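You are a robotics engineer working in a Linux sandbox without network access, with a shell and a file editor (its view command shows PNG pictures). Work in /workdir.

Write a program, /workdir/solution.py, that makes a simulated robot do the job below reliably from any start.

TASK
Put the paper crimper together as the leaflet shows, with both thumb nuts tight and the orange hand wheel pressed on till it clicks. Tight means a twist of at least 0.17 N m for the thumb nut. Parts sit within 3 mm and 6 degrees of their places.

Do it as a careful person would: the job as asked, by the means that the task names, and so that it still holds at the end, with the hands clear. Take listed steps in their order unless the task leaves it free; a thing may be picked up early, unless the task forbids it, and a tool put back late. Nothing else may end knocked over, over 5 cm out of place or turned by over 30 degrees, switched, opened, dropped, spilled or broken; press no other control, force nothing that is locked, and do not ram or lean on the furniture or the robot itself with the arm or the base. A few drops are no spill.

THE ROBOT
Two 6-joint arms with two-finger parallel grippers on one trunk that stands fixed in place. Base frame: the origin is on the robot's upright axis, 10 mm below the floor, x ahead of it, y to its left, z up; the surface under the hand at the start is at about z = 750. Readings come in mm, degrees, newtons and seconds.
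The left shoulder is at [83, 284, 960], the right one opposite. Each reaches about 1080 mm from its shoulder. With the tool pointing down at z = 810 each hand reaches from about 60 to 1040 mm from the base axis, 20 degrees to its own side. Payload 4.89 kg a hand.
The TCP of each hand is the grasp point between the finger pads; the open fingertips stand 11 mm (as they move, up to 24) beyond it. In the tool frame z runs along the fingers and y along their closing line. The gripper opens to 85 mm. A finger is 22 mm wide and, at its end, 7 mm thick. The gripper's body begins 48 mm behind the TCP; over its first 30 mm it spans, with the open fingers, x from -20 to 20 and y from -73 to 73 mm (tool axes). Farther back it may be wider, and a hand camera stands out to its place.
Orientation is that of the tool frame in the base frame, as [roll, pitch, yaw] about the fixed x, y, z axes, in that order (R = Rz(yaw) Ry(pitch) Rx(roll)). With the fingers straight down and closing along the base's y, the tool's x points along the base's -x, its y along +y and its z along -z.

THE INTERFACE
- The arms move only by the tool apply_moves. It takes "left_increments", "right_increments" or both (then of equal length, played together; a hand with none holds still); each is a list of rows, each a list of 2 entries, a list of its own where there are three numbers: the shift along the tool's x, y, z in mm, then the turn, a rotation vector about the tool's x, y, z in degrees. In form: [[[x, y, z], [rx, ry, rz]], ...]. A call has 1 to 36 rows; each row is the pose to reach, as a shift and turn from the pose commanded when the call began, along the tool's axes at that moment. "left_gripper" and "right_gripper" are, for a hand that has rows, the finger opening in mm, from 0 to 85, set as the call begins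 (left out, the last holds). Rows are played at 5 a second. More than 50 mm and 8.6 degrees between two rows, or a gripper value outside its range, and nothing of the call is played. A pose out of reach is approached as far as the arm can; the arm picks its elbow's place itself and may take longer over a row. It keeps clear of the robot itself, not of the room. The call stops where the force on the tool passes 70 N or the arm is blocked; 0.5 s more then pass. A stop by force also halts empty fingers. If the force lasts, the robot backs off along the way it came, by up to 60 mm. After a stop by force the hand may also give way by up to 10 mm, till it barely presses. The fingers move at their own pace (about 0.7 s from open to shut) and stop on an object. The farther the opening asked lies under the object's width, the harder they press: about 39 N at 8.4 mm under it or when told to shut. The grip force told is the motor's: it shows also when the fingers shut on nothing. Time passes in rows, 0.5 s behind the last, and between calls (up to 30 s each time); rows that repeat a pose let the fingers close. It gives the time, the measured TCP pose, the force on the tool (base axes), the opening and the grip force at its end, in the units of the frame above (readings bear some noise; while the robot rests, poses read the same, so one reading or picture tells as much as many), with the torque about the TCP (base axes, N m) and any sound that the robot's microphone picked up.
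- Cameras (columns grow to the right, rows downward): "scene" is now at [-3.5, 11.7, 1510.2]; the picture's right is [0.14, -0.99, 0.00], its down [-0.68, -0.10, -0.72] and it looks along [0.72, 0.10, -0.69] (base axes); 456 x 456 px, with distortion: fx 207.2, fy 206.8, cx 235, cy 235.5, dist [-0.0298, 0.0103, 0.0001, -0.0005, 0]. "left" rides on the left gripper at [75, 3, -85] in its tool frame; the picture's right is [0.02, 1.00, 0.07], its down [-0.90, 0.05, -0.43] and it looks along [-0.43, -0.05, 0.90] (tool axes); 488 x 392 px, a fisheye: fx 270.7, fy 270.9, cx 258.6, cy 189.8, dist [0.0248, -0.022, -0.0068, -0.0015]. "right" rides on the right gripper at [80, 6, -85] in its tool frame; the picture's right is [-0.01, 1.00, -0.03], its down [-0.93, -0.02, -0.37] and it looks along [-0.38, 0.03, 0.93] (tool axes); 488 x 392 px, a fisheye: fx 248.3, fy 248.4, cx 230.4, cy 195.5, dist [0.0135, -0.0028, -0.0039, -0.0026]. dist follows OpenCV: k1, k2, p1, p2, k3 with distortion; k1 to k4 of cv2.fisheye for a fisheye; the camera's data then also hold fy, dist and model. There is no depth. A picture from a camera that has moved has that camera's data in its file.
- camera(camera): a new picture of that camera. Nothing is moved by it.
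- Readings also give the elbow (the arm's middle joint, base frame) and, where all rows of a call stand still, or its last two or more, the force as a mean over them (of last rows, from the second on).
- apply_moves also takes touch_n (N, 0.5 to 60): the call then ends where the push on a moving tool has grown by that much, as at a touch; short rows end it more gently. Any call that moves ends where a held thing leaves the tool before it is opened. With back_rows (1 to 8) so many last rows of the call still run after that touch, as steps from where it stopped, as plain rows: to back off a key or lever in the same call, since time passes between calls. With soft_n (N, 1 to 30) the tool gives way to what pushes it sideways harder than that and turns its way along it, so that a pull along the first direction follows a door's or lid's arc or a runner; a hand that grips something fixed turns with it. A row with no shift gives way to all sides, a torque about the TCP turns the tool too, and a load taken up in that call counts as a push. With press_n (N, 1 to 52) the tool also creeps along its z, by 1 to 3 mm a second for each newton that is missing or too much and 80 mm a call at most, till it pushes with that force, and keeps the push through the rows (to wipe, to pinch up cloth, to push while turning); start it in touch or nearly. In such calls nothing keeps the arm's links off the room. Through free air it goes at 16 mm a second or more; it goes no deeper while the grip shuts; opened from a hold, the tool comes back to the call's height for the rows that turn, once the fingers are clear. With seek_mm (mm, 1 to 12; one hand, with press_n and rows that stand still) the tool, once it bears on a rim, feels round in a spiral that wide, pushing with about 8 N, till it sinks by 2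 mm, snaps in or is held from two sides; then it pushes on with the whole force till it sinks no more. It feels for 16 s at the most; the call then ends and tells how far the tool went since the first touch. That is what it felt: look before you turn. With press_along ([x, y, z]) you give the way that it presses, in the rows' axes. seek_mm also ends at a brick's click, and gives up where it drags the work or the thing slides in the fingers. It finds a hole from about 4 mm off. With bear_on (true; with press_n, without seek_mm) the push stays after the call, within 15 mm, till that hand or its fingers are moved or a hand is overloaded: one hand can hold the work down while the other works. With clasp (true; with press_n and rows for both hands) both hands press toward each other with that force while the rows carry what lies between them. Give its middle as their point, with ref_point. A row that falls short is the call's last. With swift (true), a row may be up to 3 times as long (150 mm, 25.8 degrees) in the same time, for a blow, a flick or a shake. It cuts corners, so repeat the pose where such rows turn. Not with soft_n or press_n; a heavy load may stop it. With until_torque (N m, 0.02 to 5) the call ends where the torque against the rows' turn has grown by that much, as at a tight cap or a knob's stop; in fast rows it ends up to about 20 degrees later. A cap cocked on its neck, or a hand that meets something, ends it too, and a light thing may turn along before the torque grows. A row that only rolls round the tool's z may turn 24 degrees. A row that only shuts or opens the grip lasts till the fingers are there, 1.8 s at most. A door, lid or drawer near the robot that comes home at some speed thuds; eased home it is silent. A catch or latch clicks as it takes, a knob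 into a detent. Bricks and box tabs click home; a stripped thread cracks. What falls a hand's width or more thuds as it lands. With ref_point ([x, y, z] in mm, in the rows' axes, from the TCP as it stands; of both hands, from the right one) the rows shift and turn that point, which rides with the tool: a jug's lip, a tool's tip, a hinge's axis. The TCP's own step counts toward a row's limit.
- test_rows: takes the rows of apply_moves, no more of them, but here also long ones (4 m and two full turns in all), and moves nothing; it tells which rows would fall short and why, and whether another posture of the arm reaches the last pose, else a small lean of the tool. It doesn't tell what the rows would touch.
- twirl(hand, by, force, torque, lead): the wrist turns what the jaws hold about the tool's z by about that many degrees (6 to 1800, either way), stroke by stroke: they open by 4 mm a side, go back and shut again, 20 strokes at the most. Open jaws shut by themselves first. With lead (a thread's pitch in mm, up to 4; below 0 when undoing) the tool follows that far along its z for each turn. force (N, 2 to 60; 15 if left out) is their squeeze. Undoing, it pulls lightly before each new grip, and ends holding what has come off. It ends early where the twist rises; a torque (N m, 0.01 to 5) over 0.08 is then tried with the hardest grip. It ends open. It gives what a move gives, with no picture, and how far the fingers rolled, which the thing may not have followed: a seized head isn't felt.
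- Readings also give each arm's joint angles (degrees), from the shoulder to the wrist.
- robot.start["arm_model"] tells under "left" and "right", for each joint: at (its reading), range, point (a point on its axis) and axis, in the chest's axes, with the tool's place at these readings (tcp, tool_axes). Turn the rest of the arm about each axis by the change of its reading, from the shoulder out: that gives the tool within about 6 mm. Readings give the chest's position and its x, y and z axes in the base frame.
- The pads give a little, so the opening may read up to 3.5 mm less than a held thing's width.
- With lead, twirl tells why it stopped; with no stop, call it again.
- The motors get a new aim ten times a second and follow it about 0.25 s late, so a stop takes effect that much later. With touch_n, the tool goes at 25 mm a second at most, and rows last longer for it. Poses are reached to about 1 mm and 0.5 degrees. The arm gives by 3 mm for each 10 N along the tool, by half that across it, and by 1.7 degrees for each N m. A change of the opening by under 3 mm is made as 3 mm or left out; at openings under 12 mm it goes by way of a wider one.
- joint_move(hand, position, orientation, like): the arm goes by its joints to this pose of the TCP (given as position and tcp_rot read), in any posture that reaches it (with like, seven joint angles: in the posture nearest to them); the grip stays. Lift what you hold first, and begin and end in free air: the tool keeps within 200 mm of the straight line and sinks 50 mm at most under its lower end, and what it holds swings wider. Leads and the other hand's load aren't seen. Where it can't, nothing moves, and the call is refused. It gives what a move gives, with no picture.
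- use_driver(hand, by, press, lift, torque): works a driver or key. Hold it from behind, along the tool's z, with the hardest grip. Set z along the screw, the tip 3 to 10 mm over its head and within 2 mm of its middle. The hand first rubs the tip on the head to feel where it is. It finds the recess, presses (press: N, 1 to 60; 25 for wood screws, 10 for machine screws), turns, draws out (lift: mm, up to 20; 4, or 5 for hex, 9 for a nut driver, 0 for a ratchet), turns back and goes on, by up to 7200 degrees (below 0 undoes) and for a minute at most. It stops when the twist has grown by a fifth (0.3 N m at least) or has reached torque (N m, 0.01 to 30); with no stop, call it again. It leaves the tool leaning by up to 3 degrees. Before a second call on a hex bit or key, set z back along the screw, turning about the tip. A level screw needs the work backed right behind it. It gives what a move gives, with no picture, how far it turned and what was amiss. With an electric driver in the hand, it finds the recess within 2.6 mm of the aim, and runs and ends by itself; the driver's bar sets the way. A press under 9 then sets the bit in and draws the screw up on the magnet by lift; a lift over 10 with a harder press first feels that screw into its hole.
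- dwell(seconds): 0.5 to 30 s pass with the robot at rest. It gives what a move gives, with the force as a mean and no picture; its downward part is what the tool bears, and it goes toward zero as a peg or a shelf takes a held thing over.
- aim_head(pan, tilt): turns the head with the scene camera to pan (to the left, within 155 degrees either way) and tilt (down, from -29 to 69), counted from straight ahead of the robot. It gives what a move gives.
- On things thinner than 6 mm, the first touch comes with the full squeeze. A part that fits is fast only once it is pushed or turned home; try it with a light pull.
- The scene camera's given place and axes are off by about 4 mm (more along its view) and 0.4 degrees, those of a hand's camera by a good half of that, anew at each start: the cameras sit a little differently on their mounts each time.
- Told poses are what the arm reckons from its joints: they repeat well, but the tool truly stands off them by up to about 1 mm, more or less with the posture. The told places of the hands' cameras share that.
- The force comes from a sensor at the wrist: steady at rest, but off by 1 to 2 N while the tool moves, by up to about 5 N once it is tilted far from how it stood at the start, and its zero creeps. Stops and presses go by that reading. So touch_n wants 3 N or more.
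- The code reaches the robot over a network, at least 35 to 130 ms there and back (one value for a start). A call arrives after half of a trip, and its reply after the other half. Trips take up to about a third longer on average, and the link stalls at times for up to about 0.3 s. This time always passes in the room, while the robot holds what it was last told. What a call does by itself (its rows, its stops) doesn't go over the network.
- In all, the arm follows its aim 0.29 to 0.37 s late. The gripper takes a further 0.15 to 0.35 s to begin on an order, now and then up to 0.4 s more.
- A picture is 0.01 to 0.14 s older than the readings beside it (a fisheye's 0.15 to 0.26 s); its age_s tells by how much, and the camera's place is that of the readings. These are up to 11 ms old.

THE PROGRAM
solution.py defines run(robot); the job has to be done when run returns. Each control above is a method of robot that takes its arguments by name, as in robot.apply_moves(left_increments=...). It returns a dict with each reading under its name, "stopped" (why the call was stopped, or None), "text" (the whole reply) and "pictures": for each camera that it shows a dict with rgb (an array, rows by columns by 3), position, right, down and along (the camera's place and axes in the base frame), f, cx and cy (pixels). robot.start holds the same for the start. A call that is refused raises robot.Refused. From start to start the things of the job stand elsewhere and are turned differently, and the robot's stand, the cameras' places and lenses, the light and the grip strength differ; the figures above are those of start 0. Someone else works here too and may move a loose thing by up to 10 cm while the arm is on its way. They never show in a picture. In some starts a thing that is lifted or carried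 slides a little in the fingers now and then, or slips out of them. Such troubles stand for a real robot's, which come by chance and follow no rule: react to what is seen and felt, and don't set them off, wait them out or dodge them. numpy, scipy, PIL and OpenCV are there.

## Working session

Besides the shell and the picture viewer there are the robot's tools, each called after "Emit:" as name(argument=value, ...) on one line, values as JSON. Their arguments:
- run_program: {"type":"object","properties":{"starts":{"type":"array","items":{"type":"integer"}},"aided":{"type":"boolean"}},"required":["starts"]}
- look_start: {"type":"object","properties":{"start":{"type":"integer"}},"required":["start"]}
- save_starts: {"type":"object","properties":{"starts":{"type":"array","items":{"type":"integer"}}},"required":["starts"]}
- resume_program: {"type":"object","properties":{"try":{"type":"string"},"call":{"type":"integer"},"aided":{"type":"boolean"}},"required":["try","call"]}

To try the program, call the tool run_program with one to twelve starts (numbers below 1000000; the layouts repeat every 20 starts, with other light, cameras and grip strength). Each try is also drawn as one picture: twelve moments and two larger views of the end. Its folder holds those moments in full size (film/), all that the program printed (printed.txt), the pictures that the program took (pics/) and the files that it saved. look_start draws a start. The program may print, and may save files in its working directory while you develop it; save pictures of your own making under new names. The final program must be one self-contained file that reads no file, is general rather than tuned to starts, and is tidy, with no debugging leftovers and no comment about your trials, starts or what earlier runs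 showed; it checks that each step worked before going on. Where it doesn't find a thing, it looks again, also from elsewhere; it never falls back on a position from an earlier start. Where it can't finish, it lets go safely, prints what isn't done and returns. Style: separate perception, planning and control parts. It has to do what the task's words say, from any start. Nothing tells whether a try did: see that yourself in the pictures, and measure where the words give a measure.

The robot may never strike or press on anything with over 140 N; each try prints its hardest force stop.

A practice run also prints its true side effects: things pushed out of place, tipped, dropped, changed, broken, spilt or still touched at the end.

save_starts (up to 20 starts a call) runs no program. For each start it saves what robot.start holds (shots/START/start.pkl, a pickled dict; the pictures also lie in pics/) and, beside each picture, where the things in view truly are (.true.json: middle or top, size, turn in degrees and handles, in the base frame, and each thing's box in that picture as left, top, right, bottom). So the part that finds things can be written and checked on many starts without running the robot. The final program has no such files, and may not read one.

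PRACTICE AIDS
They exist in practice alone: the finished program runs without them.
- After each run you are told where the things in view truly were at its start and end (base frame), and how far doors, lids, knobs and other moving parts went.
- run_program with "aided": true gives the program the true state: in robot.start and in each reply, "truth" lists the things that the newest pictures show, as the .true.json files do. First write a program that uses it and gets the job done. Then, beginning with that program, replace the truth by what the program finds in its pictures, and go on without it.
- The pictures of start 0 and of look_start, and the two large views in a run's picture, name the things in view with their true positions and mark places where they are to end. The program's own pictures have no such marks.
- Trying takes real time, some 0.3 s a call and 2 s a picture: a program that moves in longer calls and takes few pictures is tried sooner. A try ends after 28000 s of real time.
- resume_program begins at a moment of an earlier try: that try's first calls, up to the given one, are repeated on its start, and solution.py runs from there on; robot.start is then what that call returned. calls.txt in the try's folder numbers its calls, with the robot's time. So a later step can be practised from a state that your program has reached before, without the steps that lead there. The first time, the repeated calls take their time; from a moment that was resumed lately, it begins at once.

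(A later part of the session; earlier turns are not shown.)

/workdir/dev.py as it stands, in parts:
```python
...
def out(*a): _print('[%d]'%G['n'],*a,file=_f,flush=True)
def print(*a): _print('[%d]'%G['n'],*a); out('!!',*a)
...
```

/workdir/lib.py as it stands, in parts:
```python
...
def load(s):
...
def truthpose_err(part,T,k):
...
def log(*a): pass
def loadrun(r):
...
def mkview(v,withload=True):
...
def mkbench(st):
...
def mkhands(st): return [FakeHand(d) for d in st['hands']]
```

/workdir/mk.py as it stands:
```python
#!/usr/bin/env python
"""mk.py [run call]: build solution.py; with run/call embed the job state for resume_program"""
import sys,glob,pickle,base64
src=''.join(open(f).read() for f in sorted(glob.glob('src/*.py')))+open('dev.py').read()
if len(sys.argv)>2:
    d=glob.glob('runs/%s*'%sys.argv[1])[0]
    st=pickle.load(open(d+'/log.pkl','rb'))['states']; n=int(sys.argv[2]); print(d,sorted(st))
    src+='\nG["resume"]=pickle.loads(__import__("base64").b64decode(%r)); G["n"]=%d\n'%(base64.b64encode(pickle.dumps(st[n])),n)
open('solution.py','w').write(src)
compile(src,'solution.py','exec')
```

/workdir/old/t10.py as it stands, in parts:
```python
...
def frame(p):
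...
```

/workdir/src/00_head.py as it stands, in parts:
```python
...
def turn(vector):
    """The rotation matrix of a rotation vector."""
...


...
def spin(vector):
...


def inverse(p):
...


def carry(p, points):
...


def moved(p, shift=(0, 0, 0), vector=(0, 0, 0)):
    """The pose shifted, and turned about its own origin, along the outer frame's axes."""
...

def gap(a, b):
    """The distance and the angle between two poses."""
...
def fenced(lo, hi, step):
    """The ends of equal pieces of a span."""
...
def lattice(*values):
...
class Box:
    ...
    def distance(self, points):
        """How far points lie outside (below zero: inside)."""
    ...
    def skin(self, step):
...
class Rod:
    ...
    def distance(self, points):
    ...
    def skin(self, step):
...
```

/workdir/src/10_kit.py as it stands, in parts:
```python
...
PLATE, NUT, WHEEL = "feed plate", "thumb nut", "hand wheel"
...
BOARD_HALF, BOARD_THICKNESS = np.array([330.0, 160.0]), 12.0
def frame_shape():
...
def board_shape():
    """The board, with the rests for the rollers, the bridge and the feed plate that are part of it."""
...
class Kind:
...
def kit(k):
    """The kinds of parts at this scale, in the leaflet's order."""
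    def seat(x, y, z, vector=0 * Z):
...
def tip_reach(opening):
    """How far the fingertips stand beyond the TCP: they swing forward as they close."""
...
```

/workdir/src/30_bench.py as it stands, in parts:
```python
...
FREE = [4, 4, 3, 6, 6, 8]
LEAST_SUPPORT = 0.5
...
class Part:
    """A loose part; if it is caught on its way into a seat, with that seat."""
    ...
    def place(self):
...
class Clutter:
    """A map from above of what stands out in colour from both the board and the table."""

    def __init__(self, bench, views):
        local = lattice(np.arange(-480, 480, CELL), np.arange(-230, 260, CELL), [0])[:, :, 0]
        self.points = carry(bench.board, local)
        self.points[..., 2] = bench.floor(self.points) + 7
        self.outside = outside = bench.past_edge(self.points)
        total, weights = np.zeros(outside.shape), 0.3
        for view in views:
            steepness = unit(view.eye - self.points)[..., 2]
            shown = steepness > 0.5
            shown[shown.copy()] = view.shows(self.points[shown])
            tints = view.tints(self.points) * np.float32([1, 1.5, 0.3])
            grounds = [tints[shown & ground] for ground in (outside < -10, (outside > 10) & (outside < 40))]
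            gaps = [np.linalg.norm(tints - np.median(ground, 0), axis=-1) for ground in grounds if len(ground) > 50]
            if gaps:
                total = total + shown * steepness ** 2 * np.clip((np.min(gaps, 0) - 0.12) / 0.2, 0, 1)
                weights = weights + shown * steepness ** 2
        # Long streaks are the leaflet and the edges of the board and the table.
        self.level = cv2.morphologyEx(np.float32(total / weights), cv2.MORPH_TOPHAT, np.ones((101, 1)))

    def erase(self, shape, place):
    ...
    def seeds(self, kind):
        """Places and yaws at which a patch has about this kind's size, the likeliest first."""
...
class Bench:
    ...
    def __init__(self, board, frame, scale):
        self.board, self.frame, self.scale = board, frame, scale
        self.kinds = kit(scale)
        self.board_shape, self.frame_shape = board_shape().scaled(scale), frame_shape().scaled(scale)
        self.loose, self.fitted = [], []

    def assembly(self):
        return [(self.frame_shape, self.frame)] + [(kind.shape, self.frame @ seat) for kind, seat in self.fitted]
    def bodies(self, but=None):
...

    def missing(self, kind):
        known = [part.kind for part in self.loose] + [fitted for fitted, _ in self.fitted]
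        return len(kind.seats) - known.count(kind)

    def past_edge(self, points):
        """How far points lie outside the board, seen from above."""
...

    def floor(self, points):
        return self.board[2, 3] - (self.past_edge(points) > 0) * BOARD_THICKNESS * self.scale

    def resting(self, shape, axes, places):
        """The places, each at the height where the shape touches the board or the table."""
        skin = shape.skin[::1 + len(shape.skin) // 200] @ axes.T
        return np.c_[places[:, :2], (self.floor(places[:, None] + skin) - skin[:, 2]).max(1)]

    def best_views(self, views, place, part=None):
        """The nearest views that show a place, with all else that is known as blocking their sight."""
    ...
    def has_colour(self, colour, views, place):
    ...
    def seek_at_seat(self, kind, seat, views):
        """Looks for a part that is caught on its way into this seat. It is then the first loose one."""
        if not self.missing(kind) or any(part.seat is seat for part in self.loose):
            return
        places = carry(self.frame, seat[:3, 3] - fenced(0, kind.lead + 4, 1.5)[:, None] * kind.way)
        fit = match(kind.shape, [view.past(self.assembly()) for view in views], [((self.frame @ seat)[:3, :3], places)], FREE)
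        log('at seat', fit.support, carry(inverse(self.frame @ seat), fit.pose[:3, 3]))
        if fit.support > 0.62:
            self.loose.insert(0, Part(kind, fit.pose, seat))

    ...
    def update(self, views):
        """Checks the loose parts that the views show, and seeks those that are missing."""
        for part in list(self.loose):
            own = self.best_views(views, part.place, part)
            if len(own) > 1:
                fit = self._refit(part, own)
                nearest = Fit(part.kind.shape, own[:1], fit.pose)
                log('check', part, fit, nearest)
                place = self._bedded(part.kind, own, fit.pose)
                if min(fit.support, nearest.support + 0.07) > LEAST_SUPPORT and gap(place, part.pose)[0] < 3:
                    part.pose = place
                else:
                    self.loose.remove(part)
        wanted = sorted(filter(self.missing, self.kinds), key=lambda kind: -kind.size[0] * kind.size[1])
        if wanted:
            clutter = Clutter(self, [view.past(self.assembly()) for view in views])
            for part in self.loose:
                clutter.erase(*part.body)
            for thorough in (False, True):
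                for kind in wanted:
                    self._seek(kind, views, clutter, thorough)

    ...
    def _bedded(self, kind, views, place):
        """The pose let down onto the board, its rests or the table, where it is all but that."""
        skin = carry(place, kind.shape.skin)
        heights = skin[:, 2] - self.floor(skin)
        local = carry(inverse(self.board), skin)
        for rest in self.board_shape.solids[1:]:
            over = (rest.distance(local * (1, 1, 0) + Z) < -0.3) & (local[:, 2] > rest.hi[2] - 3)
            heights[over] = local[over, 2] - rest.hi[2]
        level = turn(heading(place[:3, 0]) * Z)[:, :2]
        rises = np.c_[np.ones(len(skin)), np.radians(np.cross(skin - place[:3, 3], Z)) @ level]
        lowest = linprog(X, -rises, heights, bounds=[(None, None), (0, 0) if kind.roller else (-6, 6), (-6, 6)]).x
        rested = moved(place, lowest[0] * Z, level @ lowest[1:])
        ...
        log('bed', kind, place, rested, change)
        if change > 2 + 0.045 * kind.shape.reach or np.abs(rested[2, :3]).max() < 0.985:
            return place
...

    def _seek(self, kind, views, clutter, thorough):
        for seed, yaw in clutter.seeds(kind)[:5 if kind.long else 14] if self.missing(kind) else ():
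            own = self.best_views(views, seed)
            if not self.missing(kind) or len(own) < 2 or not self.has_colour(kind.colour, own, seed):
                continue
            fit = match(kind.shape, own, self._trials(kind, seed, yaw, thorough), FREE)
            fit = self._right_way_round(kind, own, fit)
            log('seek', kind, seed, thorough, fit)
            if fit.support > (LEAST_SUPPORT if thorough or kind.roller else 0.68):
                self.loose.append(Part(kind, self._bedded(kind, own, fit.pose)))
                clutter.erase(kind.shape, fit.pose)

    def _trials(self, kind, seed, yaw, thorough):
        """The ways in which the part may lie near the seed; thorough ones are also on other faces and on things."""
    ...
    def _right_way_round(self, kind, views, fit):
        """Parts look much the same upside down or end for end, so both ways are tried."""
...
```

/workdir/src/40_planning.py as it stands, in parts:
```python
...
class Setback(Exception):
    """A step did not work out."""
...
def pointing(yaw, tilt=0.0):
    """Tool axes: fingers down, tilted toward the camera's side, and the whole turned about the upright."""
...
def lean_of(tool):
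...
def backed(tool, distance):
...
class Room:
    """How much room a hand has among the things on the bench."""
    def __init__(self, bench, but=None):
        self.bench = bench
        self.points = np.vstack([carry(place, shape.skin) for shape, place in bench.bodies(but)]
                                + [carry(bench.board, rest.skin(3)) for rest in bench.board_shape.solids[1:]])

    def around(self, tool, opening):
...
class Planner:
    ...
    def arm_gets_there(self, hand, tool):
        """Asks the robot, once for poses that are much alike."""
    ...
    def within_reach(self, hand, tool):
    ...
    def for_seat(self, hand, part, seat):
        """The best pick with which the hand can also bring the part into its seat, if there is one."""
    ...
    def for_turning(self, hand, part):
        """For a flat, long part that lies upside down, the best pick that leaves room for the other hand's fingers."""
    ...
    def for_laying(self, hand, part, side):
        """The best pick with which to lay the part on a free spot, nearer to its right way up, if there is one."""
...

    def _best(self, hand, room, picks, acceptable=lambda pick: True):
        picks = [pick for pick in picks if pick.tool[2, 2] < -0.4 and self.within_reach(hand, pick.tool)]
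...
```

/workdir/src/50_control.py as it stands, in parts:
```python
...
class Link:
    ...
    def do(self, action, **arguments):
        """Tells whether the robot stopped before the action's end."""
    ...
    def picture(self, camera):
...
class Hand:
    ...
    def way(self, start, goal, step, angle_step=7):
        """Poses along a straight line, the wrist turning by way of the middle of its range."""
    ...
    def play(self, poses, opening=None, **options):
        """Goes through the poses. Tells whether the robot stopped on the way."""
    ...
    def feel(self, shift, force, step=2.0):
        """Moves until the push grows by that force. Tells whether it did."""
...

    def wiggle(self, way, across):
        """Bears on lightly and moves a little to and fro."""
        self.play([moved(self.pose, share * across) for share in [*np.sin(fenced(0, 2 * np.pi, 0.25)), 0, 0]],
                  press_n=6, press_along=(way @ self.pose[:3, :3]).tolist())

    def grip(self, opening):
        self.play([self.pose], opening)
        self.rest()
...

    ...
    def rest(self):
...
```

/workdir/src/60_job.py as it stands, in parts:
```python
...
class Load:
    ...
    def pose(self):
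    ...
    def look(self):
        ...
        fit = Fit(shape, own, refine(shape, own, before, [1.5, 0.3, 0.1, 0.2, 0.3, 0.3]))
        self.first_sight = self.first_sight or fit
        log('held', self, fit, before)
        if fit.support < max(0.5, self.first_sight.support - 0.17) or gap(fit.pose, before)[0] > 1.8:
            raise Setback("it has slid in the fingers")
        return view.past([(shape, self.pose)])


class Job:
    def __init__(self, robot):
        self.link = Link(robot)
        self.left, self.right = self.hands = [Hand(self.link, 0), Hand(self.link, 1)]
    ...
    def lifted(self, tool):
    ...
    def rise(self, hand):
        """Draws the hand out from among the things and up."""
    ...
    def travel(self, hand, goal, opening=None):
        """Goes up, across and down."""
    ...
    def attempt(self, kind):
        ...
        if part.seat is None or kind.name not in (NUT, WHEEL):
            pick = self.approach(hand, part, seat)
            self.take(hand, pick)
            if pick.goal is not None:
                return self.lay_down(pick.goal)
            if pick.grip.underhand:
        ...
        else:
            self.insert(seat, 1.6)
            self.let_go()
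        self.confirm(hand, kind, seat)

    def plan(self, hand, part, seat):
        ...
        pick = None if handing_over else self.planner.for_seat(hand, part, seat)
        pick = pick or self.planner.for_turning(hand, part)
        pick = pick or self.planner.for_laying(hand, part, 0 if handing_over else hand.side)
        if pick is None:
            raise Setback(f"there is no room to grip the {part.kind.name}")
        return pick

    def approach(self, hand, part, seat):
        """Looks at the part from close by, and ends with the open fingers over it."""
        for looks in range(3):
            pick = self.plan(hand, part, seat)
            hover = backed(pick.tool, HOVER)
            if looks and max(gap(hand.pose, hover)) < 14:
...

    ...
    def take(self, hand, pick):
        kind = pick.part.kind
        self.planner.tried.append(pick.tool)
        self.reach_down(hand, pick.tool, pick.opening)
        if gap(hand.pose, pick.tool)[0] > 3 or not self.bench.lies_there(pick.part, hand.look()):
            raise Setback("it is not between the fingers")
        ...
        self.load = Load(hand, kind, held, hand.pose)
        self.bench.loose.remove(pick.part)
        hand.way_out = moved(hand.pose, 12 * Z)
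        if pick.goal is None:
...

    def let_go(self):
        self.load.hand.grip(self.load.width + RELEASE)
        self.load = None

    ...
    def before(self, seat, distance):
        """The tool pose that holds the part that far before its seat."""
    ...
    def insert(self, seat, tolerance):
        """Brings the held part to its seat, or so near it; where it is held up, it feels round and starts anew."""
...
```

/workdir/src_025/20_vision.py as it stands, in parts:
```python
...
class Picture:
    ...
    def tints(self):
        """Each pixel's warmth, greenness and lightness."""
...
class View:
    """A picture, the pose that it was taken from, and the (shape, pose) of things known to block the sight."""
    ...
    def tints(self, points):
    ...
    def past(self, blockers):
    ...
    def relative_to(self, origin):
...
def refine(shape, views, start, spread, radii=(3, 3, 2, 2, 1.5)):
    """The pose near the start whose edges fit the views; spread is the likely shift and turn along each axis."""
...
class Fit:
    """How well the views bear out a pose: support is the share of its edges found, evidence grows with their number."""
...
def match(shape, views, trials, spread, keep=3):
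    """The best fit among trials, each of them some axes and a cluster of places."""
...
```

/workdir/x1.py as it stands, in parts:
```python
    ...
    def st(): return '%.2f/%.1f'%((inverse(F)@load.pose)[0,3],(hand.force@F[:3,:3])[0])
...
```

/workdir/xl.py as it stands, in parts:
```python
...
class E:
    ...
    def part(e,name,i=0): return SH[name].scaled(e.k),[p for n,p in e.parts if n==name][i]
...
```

Emit:
resume_program(try="042_start18", call=156, aided=true)

```text
start 18: the program ran to its end; ended at 327 s after 49 calls; force stops 0; side effects: crimper drive is still touched; picture: runs/044_start18/film.png
truly, at the start (base frame, mm): brass bearing middle [431.0, 104.0, 751.0], turned -160.0 degrees; brass bearing middle [465.0, 167.0, 751.0], turned 96.0 degrees; white bearing middle [375.0, 156.0, 756.0], turned -11.0 degrees; white bearing middle [488.0, -101.0, 756.0], turned 99.0 degrees; black bearing middle [448.0, 323.0, 752.0], turned -34.0 degrees; black bearing middle [379.0, 90.0, 752.0], turned -85.0 degrees; long roller middle [540.0, 283.0, 755.0], turned 42.0 degrees; short roller middle [604.0, 297.0, 759.0], turned -174.0 degrees; crimper bridge middle [647.0, -149.0, 755.0], turned -58.0 degrees; feed plate middle [547.0, -108.0, 756.0], turned 80.0 degrees; hand wheel middle [529.0, -204.0, 754.0], turned 135.0 degrees; thumb nut middle [387.0, 29.0, 751.0], turned -133.0 degrees; thumb nut middle [452.0, -20.0, 751.0], turned 57.0 degrees; leaflet middle [827.0, 96.0, 866.0], turned -77.0 degrees; crimper frame middle [545.0, 76.0, 791.0], turned -84.0 degrees; blue project board middle [521.0, 73.0, 747.0], turned -84.0 degrees
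truly, at the end (base frame, mm): brass bearing middle [552.0, 133.0, 775.0], turned -84.0 degrees; brass bearing middle [564.0, 21.0, 775.0], turned 96.0 degrees; white bearing middle [375.0, 156.0, 756.0], turned -11.0 degrees; white bearing middle [488.0, -101.0, 756.0], turned 99.0 degrees; black bearing middle [448.0, 323.0, 752.0], turned -34.0 degrees; black bearing middle [379.0, 90.0, 752.0], turned -85.0 degrees; long roller middle [559.0, 70.0, 781.0], turned 6.0 degrees; short roller middle [604.0, 297.0, 759.0], turned -174.0 degrees; crimper bridge middle [647.0, -149.0, 755.0], turned -58.0 degrees; feed plate middle [515.0, 72.0, 792.0], turned 96.0 degrees; hand wheel middle [529.0, -204.0, 754.0], turned 135.0 degrees; thumb nut middle [387.0, 29.0, 751.0], turned -133.0 degrees; thumb nut middle [452.0, -20.0, 751.0], turned 57.0 degrees; crimper frame middle [545.0, 76.0, 791.0], turned -84.0 degrees; blue project board middle [521.0, 73.0, 747.0], turned -84.0 degrees; leaflet middle [827.0, 96.0, 866.0], turned -77.0 degrees
```

```bash
cd /workdir && cat runs/044_start18/dev.txt | sed 's/array//g; s/  */ /g' | cut -c1-220
```

```text
[161] push 0.53/0.0 -0.5868367426388374
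[162] wig 0.02/-1.1 -0.5867455095830962 [-0.5 1.1 5.6]
[163] rest 0.02/-1.1 -0.5867455095830962 [-0.9 1. 5.4]
[164] ('aring', ([-55.7, 0.3, 30.7]), -84.0, 0) ('aring', ([56.9, 0.3, 30.7]), 96.0, 0) ('oller', ([ 7.7, 0.5, 36.7]), 6.0, 90) ('frame', ([ 0.2, -12.8, 46.7]), -84.0, 0)
[165] unload 0.10/-0.3 -0.4866087647961592 [-0.3 0.3 0.8]
[171] 1.30/-0.4 1.30/-0.2 1.87/-2.2 1.87/-2.4 1.97/-4.4 1.94/-7.6
[172] ('aring', ([-55.7, 0.3, 30.7]), -84.0, 0) ('aring', ([56.9, 0.3, 30.7]), 96.0, 0) ('oller', ([ 8.7, 0.4, 36.7]), 8.0, 90) ('frame', ([ 0.2, -12.8, 46.7]), -84.0, 0)
[184] 1.94/-4.4 1.94/-4.5 1.97/-1.0 1.97/-0.6 0.89/-0.1 0.89/-0.4 0.09/-0.2 0.10/-0.3 -1.02/1.0 -1.02/0.8 -0.99/3.4 -0.99/3.4
[185] ('aring', ([-55.7, 0.3, 30.7]), -84.0, 0) ('aring', ([56.9, 0.3, 30.7]), 96.0, 0) ('oller', ([ 6.7, 0.6, 36.7]), 6.0, 90) ('frame', ([ 0.2, -12.8, 46.7]), -84.0, 0)
[197] -0.99/3.6 -1.09/3.2 -1.02/0.4 -1.02/-0.0 0.19/-0.0 0.19/0.1 1.32/-0.1 1.31/-0.1 1.89/-1.6 1.89/-2.2 1.99/-4.1 1.99/-4.0
[198] ('aring', ([-55.7, 0.3, 30.7]), -84.0, 0) ('aring', ([56.9, 0.3, 30.7]), 96.0, 0) ('oller', ([ 8.7, 0.4, 36.7]), 7.0, 90) ('frame', ([ 0.2, -12.8, 46.7]), -84.0, 0)
[204] 1.99/-4.1 1.99/-4.1 2.01/-0.5 2.01/-0.6 0.81/0.2 0.81/-0.1
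[205] ('aring', ([-55.7, 0.3, 30.7]), -84.0, 0) ('aring', ([56.9, 0.3, 30.7]), 96.0, 0) ('oller', ([ 7.7, 0.5, 36.7]), 6.0, 90) ('frame', ([ 0.2, -12.8, 46.7]), -84.0, 0)
```

```bash
cd /workdir && cat > t56.py <<'E'
from lib import *
import os
rows=[]
for d in sorted(glob.glob('runs/031*')+glob.glob('runs/04[12]*')):
    D=pickle.load(open(d+'/log.pkl','rb')); first=None; key=None
    for v in D['views']:
        ld=v['state']['load']
        if not ld or ld[0]!=v['arm'] or v['w']<4: continue
        K={k.name:k for k in kit(v['state']['scale'])} if key!=ld[2].tobytes() else K
        shape=K[ld[1]].shape
        own=[mkview(v,False).relative_to(v['tool'])]
        c=carry(v['tool']@ld[2],(shape.lo+shape.hi)/2)
        t=min(v['truth'],key=lambda t:np.linalg.norm(c-t['centre'])); tc=carry(inverse(v['tool']),t['centre'])
        if key!=ld[2].tobytes():
            key=ld[2].tobytes(); first=Fit(shape,own,refine(shape,own,ld[2],[1.5,.3,.1,.2,.3,.3])); t0=tc; til=t['tilt']; continue
        fit=Fit(shape,own,refine(shape,own,first.pose,[1.5,.3,.1,.2,.3,.3]))
        if fit.support<first.support-.1 or gap(fit.pose,first.pose)[0]>1.4 or np.abs(tc-t0).max()>1.9:
            t1=time.time()
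            places=first.pose[:3,3]+lattice(fenced(-8,8,1),[0],fenced(-4,10,1)).reshape(-1,3)
            b=match(shape,own,[(turn(a*Y)@first.pose[:3,:3],places) for a in fenced(-18,18,3)],[3,.3,3,.2,5,.3],2)
            print(d[5:],v['n'],ld[1][:8],'%.2f %.2f gap %.1f'%(first.support,fit.support,gap(fit.pose,first.pose)[0]),'free %.2f'%b.support,(b.pose-first.pose)[[0,2],3].round(1),'%.0f'%gap(b.pose,first.pose)[1],'true',(tc-t0).round(1),til,t['tilt'])
E
python t56.py
```

```text
041_start14 630 hand whe 0.86 0.73 gap 0.1 free 0.74 [ 0.4 -0.2] 1 true [ 0.9 -0.3 -0.3] 0 90
041_start14 638 hand whe 0.86 0.75 gap 0.3 free 0.76 [ 0.  -0.4] 1 true [ 1.4 -0.3 -0.2] 0 90
041_start14 642 hand whe 0.86 0.63 gap 0.2 free 0.71 [ 2.  -2.1] 1 true [ 1.  -0.3 -0.2] 0 90
041_start14 672 hand whe 0.87 0.75 gap 0.3 free 0.76 [-0.5  0.2] 1 true [ 0.3  0.1 -0.6] 0 90
041_start14 676 hand whe 0.87 0.37 gap 0.8 free 0.45 [5.9 9.8] 15 true [ 8.7  0.2 52.2] 0 0
041_start14 722 hand whe 0.89 0.78 gap 1.0 free 0.83 [0.9 0.3] 1 true [ 2.3  0.3 -0.5] 0 90
041_start14 726 hand whe 0.89 0.72 gap 0.9 free 0.80 [ 1.4 -0.8] 1 true [ 1.2  1.2 -0.1] 0 90
042_start12 213 white be 0.82 0.53 gap 0.8 free 0.87 [-0.4  4.1] 0 true [-0.7  0.3  3. ] 0 0
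042_start12 565 hand whe 0.84 0.57 gap 1.6 free 0.73 [-0.3 -2.9] 2 true [ 0.2  1.2 -3.9] 0 88
042_start12 590 hand whe 0.81 0.69 gap 0.3 free 0.71 [-0.2  0.1] 1 true [ 0.6  1.2 -0.1] 0 90
042_start13 203 white be 0.77 0.71 gap 1.6 free 0.80 [-0.1  2.4] 0 true [1.1 0.1 1.9] 0 0
042_start13 343 short ro 0.67 0.57 gap 0.7 free 0.65 [ 1.1 -4. ] 3 true [-0.4  0.2  0.1] 90 90
042_start15 536 hand whe 0.81 0.71 gap 0.1 free 0.78 [ 0.2 -0.4] 1 true [ 0.5  0.9 -0.4] 0 90
042_start17 66 feed pla 0.74 0.53 gap 0.8 free 0.74 [-0.7  2.6] 1 true [0.3 0.2 1.4] 0 1
042_start7 219 white be 0.84 0.80 gap 1.8 free 0.90 [-0.5  2.6] 0 true [-0.2  0.1  1.7] 0 0
042_start7 340 black be 0.78 0.63 gap 1.4 free 0.77 [-1.2  3.6] 1 true [0.4 0.6 2. ] 0 0
042_start7 342 black be 0.78 0.57 gap 0.1 free 0.76 [0.4 2.1] 1 true [0.7 0.5 1.1] 0 0
```

```bash
cd /workdir && cp -r src src_042 && python - <<'E'
import re
def sub(f,a,b):
    s=open(f).read(); assert s.count(a)==1,(f,a,s.count(a)); open(f,'w').write(s.replace(a,b))
sub('src/50_control.py','''    def grip(self, opening):
''','''    def centre(self, across):
        """Eases off, moves what is held to both ends of its play, and then to the middle between them."""
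        ends = []
        for shift in (2.5 * across + 1.5 * Z, -5 * across):
            self.play([moved(self.pose, share * shift) for share in (0.3, 0.6, 1, 1)])
            ends.append(self.pose[:3, 3] @ across)
        for _ in range(4):
            miss = np.mean(ends) - self.pose[:3, 3] @ across
            if abs(miss) > 0.6:
                self.play([moved(self.pose, miss * across)] * 2)
        log('centre', np.array(ends) - self.pose[:3, 3] @ across)

    def grip(self, opening):
''')
sub('src/60_job.py','''            self.insert(seat, 1.6)
''','''            self.insert(seat, 1.6)
            if kind.roller:
                hand.centre(self.bench.frame[:3, 0])
''')
sub('src/30_bench.py','change > 2 + 0.045 * kind.shape.reach','change > 3.5 + 0.03 * kind.shape.reach')
sub('src/60_job.py','''        self.first_sight = self.first_sight or fit
        log('held', self, fit, before)
        if fit.support < max(0.5, self.first_sight.support - 0.17) or gap(fit.pose, before)[0] > 1.8:
            raise Setback("it has slid in the fingers")
''','''        self.first_sight = self.first_sight or fit
        log('held', self, fit, before)
        slid = fit.support < 0.45 or gap(fit.pose, before)[0] > 1.8
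        if fit.support < self.first_sight.support - 0.1:
            places = before[:3, 3] + lattice(fenced(-8, 8, 1), [0], fenced(-8, 10, 1)).reshape(-1, 3)
            trials = [(turn(angle * Y) @ before[:3, :3], places) for angle in fenced(-18, 18, 3)]
            slid = slid or match(shape, own, trials, [3, 0.3, 3, 0.2, 5, 0.3], 2).support > fit.support + 0.11
        if slid:
            raise Setback("it has slid in the fingers")
''')
sub('src/30_bench.py','''        """Looks for a part that is caught on its way into this seat. It is then the first loose one."""
        if not self.missing(kind) or any(part.seat is seat for part in self.loose):
            return
        places = carry(self.frame, seat[:3, 3] - fenced(0, kind.lead + 4, 1.5)[:, None] * kind.way)
        fit = match(kind.shape, [view.past(self.assembly()) for view in views], [((self.frame @ seat)[:3, :3], places)], FREE)
''','''        """Looks for a part that is caught on its way into this seat, or lies askew on it. It is then the first loose one."""
        if not self.missing(kind) or any(part.seat is seat for part in self.loose):
            return
        aside = fenced(-15, 15, 1.5) if kind.long else [0]
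        shifts = lattice(aside, aside, [0]).reshape(-1, 1, 3) - fenced(0, kind.lead + 4, 1.5)[:, None] * kind.way
        places = carry(self.frame, seat[:3, 3] + shifts.reshape(-1, 3))
        trials = [(turn(2 * yaw * Z) @ (self.frame @ seat)[:3, :3], places) for yaw in aside]
        fit = match(kind.shape, [view.past(self.assembly()) for view in views], trials, FREE)
''')
sub('src/30_bench.py','''    def floor(self, points):
        return self.board[2, 3] - (self.past_edge(points) > 0) * BOARD_THICKNESS * self.scale
''','''    def over_base(self, points):
        base = self.frame_shape.solids[0]
        return base.distance(carry(inverse(self.frame), points) * (1, 1, 0) + 6 * Z) < 0

    def floor(self, points):
        """The height of the frame's base, the board or the table under each point."""
        return (self.board[2, 3] + self.over_base(points) * self.frame_shape.solids[0].hi[2]
                - (self.past_edge(points) > 0) * BOARD_THICKNESS * self.scale)
''')
sub('src/30_bench.py','''the shape touches the board or the table."""''','''the shape touches the floor."""''')
sub('src/30_bench.py','''from both the board and the table."""''','''from the board, the table and the frame's base."""''')
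sub('src/30_bench.py','''        total, weights = np.zeros(outside.shape), 0.3
''','''        over_base = bench.over_base(self.points)
        total, weights = np.zeros(outside.shape), 0.3
''')
sub('src/30_bench.py','''            if gaps:
''','''            if (shown & over_base).sum() > 50:
                gaps.append(np.linalg.norm(tints - np.median(tints[shown & over_base], 0), axis=-1) + ~over_base)
            if gaps:
''')
E
cat > t57.py <<'E'
from lib import *
D=loadrun('042_start17')
for ns in ((197,199),(212,214)):
    vs=[v for v in D['views'] if v['n'] in ns]
    B=mkbench(vs[-1]['state']); K=B.K[PLATE]; t=time.time()
    import lib; lib.log=lambda *a: print(*a) if a[0]=='at seat' else None
    views=[mkview(v) for v in vs]
    B.seek_at_seat(K,K.seats[0],views); print(time.time()-t)
    for n in ('long roller','bridge','white bearing'):
        B.loose=[p for p in B.loose if p.kind.name!=n]; B.seek_at_seat(B.K[n],B.K[n].seats[0],views); print(n,time.time()-t)
    h=mkhands(vs[-1]['state']); p=Planner(B).for_seat(h[1],B.loose[0],K.seats[0]); print(p and (p.tool[:3,3],p.opening))
E
python t57.py
```

```text
at seat 0.7270530034791717 [ 1.28 -6.41  1.51]
1.037928581237793
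at seat 0.3138862359700231 [-3.2  14.94 -0.39]
long roller 1.7623720169067383
at seat 0.2551072831558829 [ 8.17 16.21 19.42]
bridge 3.351381778717041
at seat 0.4374645880607376 [ 0.48 -0.76 -0.16]
white bearing 3.379159927368164
(array([638.76,   4.9 , 819.5 ]), 46.04793376067496)
at seat 0.7274552001954622 [ 0.15 -6.31  1.5 ]
0.9313468933105469
at seat 0.2933411279068429 [ 4.3  16.02 -1.84]
long roller 1.6386990547180176
at seat 0.3913975079122604 [ -1.22 -12.08  -5.89]
bridge 3.2543718814849854
at seat 0.42407235904856977 [ 0.13 -0.16 -1.93]
white bearing 3.283006429672241
(array([638.78,   4.5 , 819.48]), 46.04793376067496)
```

```bash
cd /workdir && cat t27.py; nproc
```

```text
exec(open('lib.py').read())
for s in map(int,sys.argv[1:]):
    D=load(s); cal=getcal(s); k=cal.scale; t0=time.time()
    views=[cal.corrected(v['arm'],rawview(v)) for v in D['views']]
    b=Bench(cal.frame@pose((0,-40.4*k,0)),cal.frame,k)
    def log(n,seed,th,fit):
        t,d=truthpose_err(Part(b.kinds[n],fit.pose),D['truth'],k)
        print(s,n.ljust(14),int(th),'sup %.2f ev %4.0f'%(fit.support,fit.evidence),'->',t['name'].ljust(14),'d %.1f'%d,'tilt %.0f/%d'%(angle_between(fit.pose[:3,2],Z),t['tilt']),'t %.1f'%(time.time()-t0))
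    b.update(views)
2
```

```bash
cd /workdir && cat > t58.py <<'E'
exec(open('lib.py').read())
for d in sorted(sum([glob.glob('runs/%s*'%p) for p in sys.argv[1:]],[])):
    D=pickle.load(open(d+'/log.pkl','rb')); n0=min(D['states']); st=D['states'][n0]; t0=time.time()
    views=[]; T={}
    for v in D['views']:
        if v['n']<=n0:
            h=st['hands'][v['arm']]; w=mkview(v); views.append(View(w.picture,moved(w.camera@h['mount_error'],h['offset']),w.blockers))
            T.update({(t['name'],tuple(t['centre'])):t for t in v['truth']})
    b=mkbench(st); b.loose=[]; L=[]
    def log(what,*a):
        if what=='seek': L.append((a[0].name,a[2],a[3]))
    b.update(views); t1=time.time()
    bad=[(p.kind.name,t['name'],round(e,1)) for p in b.loose for t,e in [truthpose_err(p,T.values(),0)] if e>2.2 or p.kind.name not in t['name']]
    n=len(b.loose); low=min(f.support for _,_,f in L if any(gap(f.pose,p.pose)[0]<5 for p in b.loose) and f.support>.5); L=[]
    b.missing=lambda kind:1
    b.update(views)
    print(d[5:],n,bad,'low %.2f'%low,'%.0fs'%(t1-t0),'| ghosts',[(nm[:7],round(f.support,2),carry(inverse(b.frame),f.pose[:3,3]).round().tolist()) for nm,_,f in sorted(L,key=lambda e:-e[2].support)[:3]],'%.0fs'%(time.time()-t1),flush=True)
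E
(timeout 560 python t58.py 042 > o1.txt 2>&1 &) ; timeout 560 python t58.py 031 > o2.txt 2>&1; cat o1.txt o2.txt
```

```text
042_start12 13 [] low 0.66 8s | ghosts [('black b', np.float64(0.42), [272.0, 66.0, 6.0]), ('white b', np.float64(0.34), [258.0, 60.0, 14.0]), ('white b', np.float64(0.32), [296.0, 125.0, 5.0])] 21s
042_start13 13 [] low 0.64 7s | ghosts [('feed pl', np.float64(0.28), [199.0, -266.0, -8.0]), ('feed pl', np.float64(0.26), [202.0, -266.0, -11.0]), ('black b', np.float64(0.2), [330.0, 97.0, 9.0])] 21s
042_start15 13 [] low 0.66 7s | ghosts [('feed pl', np.float64(0.49), [-211.0, 163.0, -6.0]), ('black b', np.float64(0.46), [312.0, 65.0, 9.0]), ('black b', np.float64(0.46), [312.0, 65.0, 8.0])] 23s
042_start17 13 [] low 0.62 7s | ghosts [('feed pl', np.float64(0.49), [-212.0, 176.0, 0.0]), ('feed pl', np.float64(0.48), [-212.0, 175.0, 1.0]), ('black b', np.float64(0.43), [63.0, -9.0, 19.0])] 61s
042_start18 13 [] low 0.65 7s | ghosts [('black b', np.float64(0.47), [62.0, -10.0, 20.0]), ('black b', np.float64(0.46), [-244.0, -1.0, 12.0]), ('black b', np.float64(0.45), [-244.0, -1.0, 8.0])] 24s
031_start10 13 [] low 0.70 8s | ghosts [('black b', np.float64(0.45), [65.0, -9.0, 24.0]), ('black b', np.float64(0.41), [68.0, -7.0, 16.0])] 6s
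031_start11 13 [] low 0.64 8s | ghosts [('black b', np.float64(0.52), [-260.0, 74.0, 8.0]), ('black b', np.float64(0.49), [-189.0, 73.0, 13.0]), ('white b', np.float64(0.46), [-262.0, 70.0, 7.0])] 71s
031_start14 13 [] low 0.59 8s | ghosts [('feed pl', np.float64(0.54), [179.0, 169.0, -1.0]), ('feed pl', np.float64(0.52), [180.0, 168.0, 1.0]), ('black b', np.float64(0.46), [-183.0, -0.0, 9.0])] 45s
031_start16 13 [] low 0.69 8s | ghosts [('black b', np.float64(0.65), [-186.0, 70.0, 6.0]), ('white b', np.float64(0.56), [-187.0, 69.0, 8.0]), ('white b', np.float64(0.48), [-185.0, 72.0, 8.0])] 9s
031_start19 13 [] low 0.69 8s | ghosts [('black b', np.float64(0.54), [-178.0, 65.0, 7.0]), ('black b', np.float64(0.53), [-179.0, 66.0, 8.0]), ('black b', np.float64(0.51), [-246.0, 71.0, 10.0])] 9s
031_start8 13 [] low 0.67 7s | ghosts [('black b', np.float64(0.42), [71.0, -9.0, 35.0]), ('black b', np.float64(0.41), [69.0, -11.0, 14.0]), ('thumb n', np.float64(0.39), [316.0, 27.0, 11.0])] 32s
```

```bash
cd /workdir && cat > sub.py <<'E'
def sub(f,a,b):
    import glob
    f=glob.glob('/workdir/src/%s*'%f)[0] if f[0].isdigit() else f
    s=open(f).read(); assert s.count(a)==1,(f,a,s.count(a)); open(f,'w').write(s.replace(a,b))
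E
python - <<'E'
from sub import sub
sub('30','''        self.loose, self.fitted = [], []
''','''        self.loose, self.fitted = [], []
        self.mistaken = []  # places where a part seemed to be
''')
sub('30','''    def missing(self, kind):
''','''    def skin(self, but=None):
        """Points spread over all that stands on the board."""
        return np.vstack([carry(place, shape.skin) for shape, place in self.bodies(but)]
                         + [carry(self.board, rest.skin(3)) for rest in self.board_shape.solids[1:]])

    def forget(self, part):
        self.loose.remove(part)
        self.mistaken.append(part.place)

    def missing(self, kind):
''')
sub('30','''                else:
                    self.loose.remove(part)
''','''                else:
                    self.forget(part)
''')
sub('30','''                for kind in wanted:
                    self._seek''','''                for kind in filter(self.missing, wanted):
                    self._seek''')
sub('30','''        for seed, yaw in clutter.seeds(kind)[:5 if kind.long else 14] if self.missing(kind) else ():
            own = self.best_views(views, seed)
            if not self.missing(kind) or len(own) < 2 or not self.has_colour(kind.colour, own, seed):
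                continue
            fit = match(kind.shape, own, self._trials(kind, seed, yaw, thorough), FREE)
            fit = self._right_way_round(kind, own, fit)
            log('seek', kind, seed, thorough, fit)
            if fit.support > (LEAST_SUPPORT if thorough or kind.roller else 0.68):
                self.loose.append(Part(kind, self._bedded(kind, own, fit.pose)))
                clutter.erase(kind.shape, fit.pose)
''','''        """Takes each clear fit for a part; a thorough search then makes do with the best of the others."""
        doubtful = []
        for seed, yaw in clutter.seeds(kind)[:5 if kind.long else 14]:
            own = self.best_views(views, seed)
            if not self.missing(kind) or len(own) < 2 or not self.has_colour(kind.colour, own, seed):
                continue
            fit = match(kind.shape, own, self._trials(kind, seed, yaw, thorough), FREE)
            fit = self._right_way_round(kind, own, fit)
            log('seek', kind, seed, thorough, fit)
            if fit.support < LEAST_SUPPORT:
                continue
            part = Part(kind, self._bedded(kind, own, fit.pose))
            if kind.shape.distance(carry(inverse(part.pose), self.skin())).min() < -4.5:
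                continue
            if fit.support > (0.58 if kind.roller else 0.68):
                self.loose.append(part)
                clutter.erase(*part.body)
            else:
                mistakes = sum(np.linalg.norm(part.place - place) < 12 for place in self.mistaken)
                doubtful.append((fit.support - 0.03 * mistakes, part))
        support, part = max(doubtful, key=lambda entry: entry[0], default=(0, None))
        if thorough and self.missing(kind) and support > LEAST_SUPPORT:
            self.loose.append(part)
''')
sub('40','''        self.bench = bench
        self.points = np.vstack([carry(place, shape.skin) for shape, place in bench.bodies(but)]
                                + [carry(bench.board, rest.skin(3)) for rest in bench.board_shape.solids[1:]])
''','''        self.bench, self.points = bench, bench.skin(but)
''')
sub('t58.py',"""[(nm[:7],round(f.support,2),carry(inverse(b.frame),f.pose[:3,3]).round().tolist()) for nm,_,f in sorted(L,key=lambda e:-e[2].support)[:3]]""","""[(p.kind.name,carry(inverse(b.frame),p.place).round().tolist()) for p in b.loose[n:]]""")
E
(timeout 560 python t58.py 042 > o1.txt 2>&1 &) ; timeout 560 python t58.py 031 > o2.txt 2>&1; cat o1.txt o2.txt
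```

```text
042_start12 13 [] low 0.66 8s | ghosts [] 22s
042_start13 13 [] low 0.64 8s | ghosts [] 24s
042_start15 13 [] low 0.66 7s | ghosts [] 23s
042_start17 13 [] low 0.62 7s | ghosts [] 63s
042_start18 13 [] low 0.65 7s | ghosts [] 25s
031_start10 13 [] low 0.70 8s | ghosts [] 6s
031_start11 13 [] low 0.65 8s | ghosts [] 76s
031_start14 13 [] low 0.59 9s | ghosts [('feed plate', [179.0, 169.0, -1.0])] 49s
031_start16 13 [] low 0.69 8s | ghosts [] 10s
031_start19 13 [] low 0.69 8s | ghosts [] 10s
031_start8 13 [] low 0.67 8s | ghosts [] 29s
```

```bash
cd /workdir && python - <<'E'
from sub import sub
sub('40','''    def _best(self, hand''','''    def for_dragging(self, hand, part):
        """A pose for the shut fingertips on the part's top, and the shift that draws it into the open."""
        shape, room = part.kind.shape, Room(self.bench, part)
        skin = carry(part.pose, shape.skin)

        def hindrance(shift):
            free = [shape.distance(carry(inverse(part.pose), room.points - share * shift)).min() for share in (0.25, 0.5, 1)]
            climb = (self.bench.floor(skin + shift) - skin[:, 2]).max()
            return 10 * max(climb, 0) + max(self.bench.past_edge(skin + shift).max(), 0) - sum(free)

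        top = [*part.place[:2], skin[:, 2].max()]
        tools = [backed(pose(top, pointing(yaw, tilt)), tip_reach(0)) for tilt in (0, -25, -45) for yaw in range(0, 360, 30)]
        for shift, tool in itertools.product(sorted((turn(yaw * Z) @ X * 40 for yaw in range(0, 360, 30)), key=hindrance)[:4], tools):
            if (self.within_reach(hand, tool)
                    and all(room.around(moved(tool, step), 0) > 1 for step in (60 * Z, 30 * Z, 0 * Z, shift / 2, shift))
                    and self.arm_gets_there(hand, tool)):
                return tool, shift
        raise Setback(f"there is no room to get at the {part.kind.name}")

    def _best(self, hand''')
sub('50','''    def wiggle(self, way, across):
        """Bears on lightly and moves a little to and fro."""
        self.play([moved(self.pose, share * across) for share in [*np.sin(fenced(0, 2 * np.pi, 0.25)), 0, 0]],
                  press_n=6, press_along=(way @ self.pose[:3, :3]).tolist())
''','''    def rub(self, way, shifts):
        """Bears on lightly and goes through these shifts."""
        self.play([moved(self.pose, shift) for shift in shifts], press_n=6, press_along=(way @ self.pose[:3, :3]).tolist())

    def wiggle(self, way, across):
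        self.rub(way, [share * across for share in [*np.sin(fenced(0, 2 * np.pi, 0.25)), 0, 0]])
''')
sub('60','''            pick = self.approach(hand, part, seat)
''','''            pick = self.approach(hand, part, seat)
            if pick is None:
                return self.drag(hand, part)
''')
sub('60','''        pick = pick or self.planner.for_turning(hand, part)
        pick = pick or self.planner.for_laying(hand, part, 0 if handing_over else hand.side)
        if pick is None:
            raise Setback(f"there is no room to grip the {part.kind.name}")
        return pick
''','''        pick = pick or self.planner.for_turning(hand, part)
        return pick or self.planner.for_laying(hand, part, 0 if handing_over else hand.side)
''')
sub('60','''        """Looks at the part from close by, and ends with the open fingers over it."""
        for looks in range(3):
            pick = self.plan(hand, part, seat)
''','''        """Looks at the part from close by, and ends with the open fingers over it. Gives the pick, if there is one."""
        for looks in range(3):
            pick = self.plan(hand, part, seat)
            if pick is None:
                return None
''')
sub('60','''        self.planner.tried.append(pick.tool)
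''','''        self.planner.tried.append(pick.tool)
        self.bench.forget(pick.part)
''')
sub('60','''        self.bench.loose.remove(pick.part)
''','')
sub('60','''    def let_go(self):
''','''    def drag(self, hand, part):
        """Draws a part that can't be gripped into the open."""
        self.bench.forget(part)
        tool, shift = self.planner.for_dragging(hand, part)
        self.travel(hand, moved(tool, 18 * Z), 0)
        if hand.feel(-24 * Z, 4):
            hand.rub(-Z, [share * shift for share in fenced(0, 1, 0.07)])

    def let_go(self):
''')
sub('30','# places where a part seemed to be','# places where a part was, or only seemed to be')
s=open('mk.py').read()
open('mk.py','w').write(s.replace("if len(sys.argv)>2:","import os\nif os.environ.get('DROP'): src+=open('drop.py').read()\nif len(sys.argv)>2:"))
open('drop.py','w').write('''

# ---- harness: drop every part once on its first carry
_line_up=Job.line_up
def line_up(self,seat):
    n=len(self.bench.fitted); load=self.load; hand=load.hand
    if n not in G.setdefault('dropped',set([len(G['resume']['fitted'])] if 'resume' in G else [])):
        G['dropped'].add(n); rng=np.random.default_rng(n+int(self.bench.scale*300)*20+int(self.bench.frame[0,3]))
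        self.rise(hand); way=[hand.pose]+hand.way(hand.pose,self.lifted(self.before(seat,load.kind.lead+20)),40)
        i=int(rng.uniform(0,.85)*len(way)); hand.play([moved(p,-rng.uniform(0,30)*Z*(i==0)) for p in way[:i+1]])
        hand.play([hand.pose@spin(rng.uniform(-4,4,3))]*2)
        out('DROP',load.kind.name,i,len(way)); hand.grip(load.width+8); hand.grip(0); self.link.do('dwell',seconds=3)
        self.link.picture('scene')
        for t in G['truth'] or []:
            if load.kind.name in t['name']: out('   lies',carry(inverse(self.bench.frame),t['centre']),t['yaw'],t['tilt'])
        raise Setback('dropped by harness')
    return _line_up(self,seat)
Job.line_up=line_up
''')
E
cat > t59.py <<'E'
from lib import *
D=loadrun('042_start17'); st=D['states'][min(D['states'])]
B=mkbench(st); h=mkhands(st); P=Planner(B)
for p in B.loose[::3]:
    t=time.time(); tool,s=P.for_dragging(h[int(p.place[1]<0)],p); print(p.kind.name,p.place,tool[:3,3],lean_of(tool),s,time.time()-t)
p=[p for p in B.loose if 'brass' in p.kind.name][0]
for xy in ((-38,0),(0,0),(-40,-45),(0,-22),(30,25)):
  for yaw in (0,45):
    p.pose=B.frame@pose((*xy,16.6),turn(yaw*Z)); a=P.for_seat(h[0],p,p.kind.seats[0]); b=a or P.for_laying(h[0],p,1)
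    print(xy,yaw,bool(a),bool(b),end=' ')
    try: tool,s=P.for_dragging(h[0],p); print(lean_of(tool),s@B.frame[:3,:3])
    except Setback as e: print(e)
E
python t59.py
```

```text
bridge [ 745.59 -202.61  763.69] [ 745.59 -202.61  791.46] 0.00011459665254114654 [-20.   -34.64   0.  ] 0.07652425765991211
feed plate [ 658.69 -174.71  765.12] [ 658.69 -174.71  794.29] 0.00011459665254114654 [-40.   0.   0.] 0.09941577911376953
thumb nut [759.37 -74.28 759.94] [759.37 -74.28 790.53] 0.00011459665254114654 [40.  0.  0.] 0.07054543495178223
white bearing [621.19 110.19 764.66] [621.19 110.19 799.96] 0.00011459665254114654 [-34.64  20.     0.  ] 0.09917926788330078
black bearing [517.74 140.11 760.88] [517.74 140.11 792.41] 0.00011459665254114654 [34.64 20.    0.  ] 0.10068893432617188
(-38, 0) 0 False True 25.00000000024577 [33.9  21.24 -0.  ]
(-38, 0) 45 False False 25.00000000024577 [33.9  21.24 -0.  ]
(0, 0) 0 False True there is no room to get at the brass bearing
(0, 0) 45 False False there is no room to get at the brass bearing
(-40, -45) 0 False True 0.00011459665254114654 [  1.44 -39.97   0.  ]
(-40, -45) 45 False True 0.00011459665254114654 [  1.44 -39.97   0.  ]
(0, -22) 0 False False there is no room to get at the brass bearing
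(0, -22) 45 False False 0.00011459665254114654 [-1.44 39.97 -0.  ]
(30, 25) 0 False True 0.00011459665254114654 [-1.44 39.97 -0.  ]
(30, 25) 45 False True 0.00011459665254114654 [-1.44 39.97 -0.  ]
```

```bash
cd /workdir && python - <<'E'
from sub import sub
sub('40','''        skin = carry(part.pose, shape.skin)

''','''        skin = carry(part.pose, shape.skin)
        in_the_way = room.points[room.points[:, 2] > skin[:, 2].min() + 3]

''')
sub('40','room.points - share * shift','in_the_way - share * shift')
E
python t59.py | tail -10; DROP=1 python mk.py
```

```text
(-38, 0) 0 False True 25.00000000024577 [33.9  21.24 -0.  ]
(-38, 0) 45 False False 25.00000000024577 [33.9  21.24 -0.  ]
(0, 0) 0 False True 0.00011459665254114654 [-1.44 39.97 -0.  ]
(0, 0) 45 False False 0.00011459665254114654 [-1.44 39.97 -0.  ]
(-40, -45) 0 False True 0.00011459665254114654 [-18.74 -35.34   0.  ]
(-40, -45) 45 False True 0.00011459665254114654 [  1.44 -39.97   0.  ]
(0, -22) 0 False False 0.00011459665254114654 [-1.44 39.97 -0.  ]
(0, -22) 45 False False 0.00011459665254114654 [-1.44 39.97 -0.  ]
(30, 25) 0 False True 0.00011459665254114654 [-35.34  18.74  -0.  ]
(30, 25) 45 False True 0.00011459665254114654 [-35.34  18.74  -0.  ]
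```

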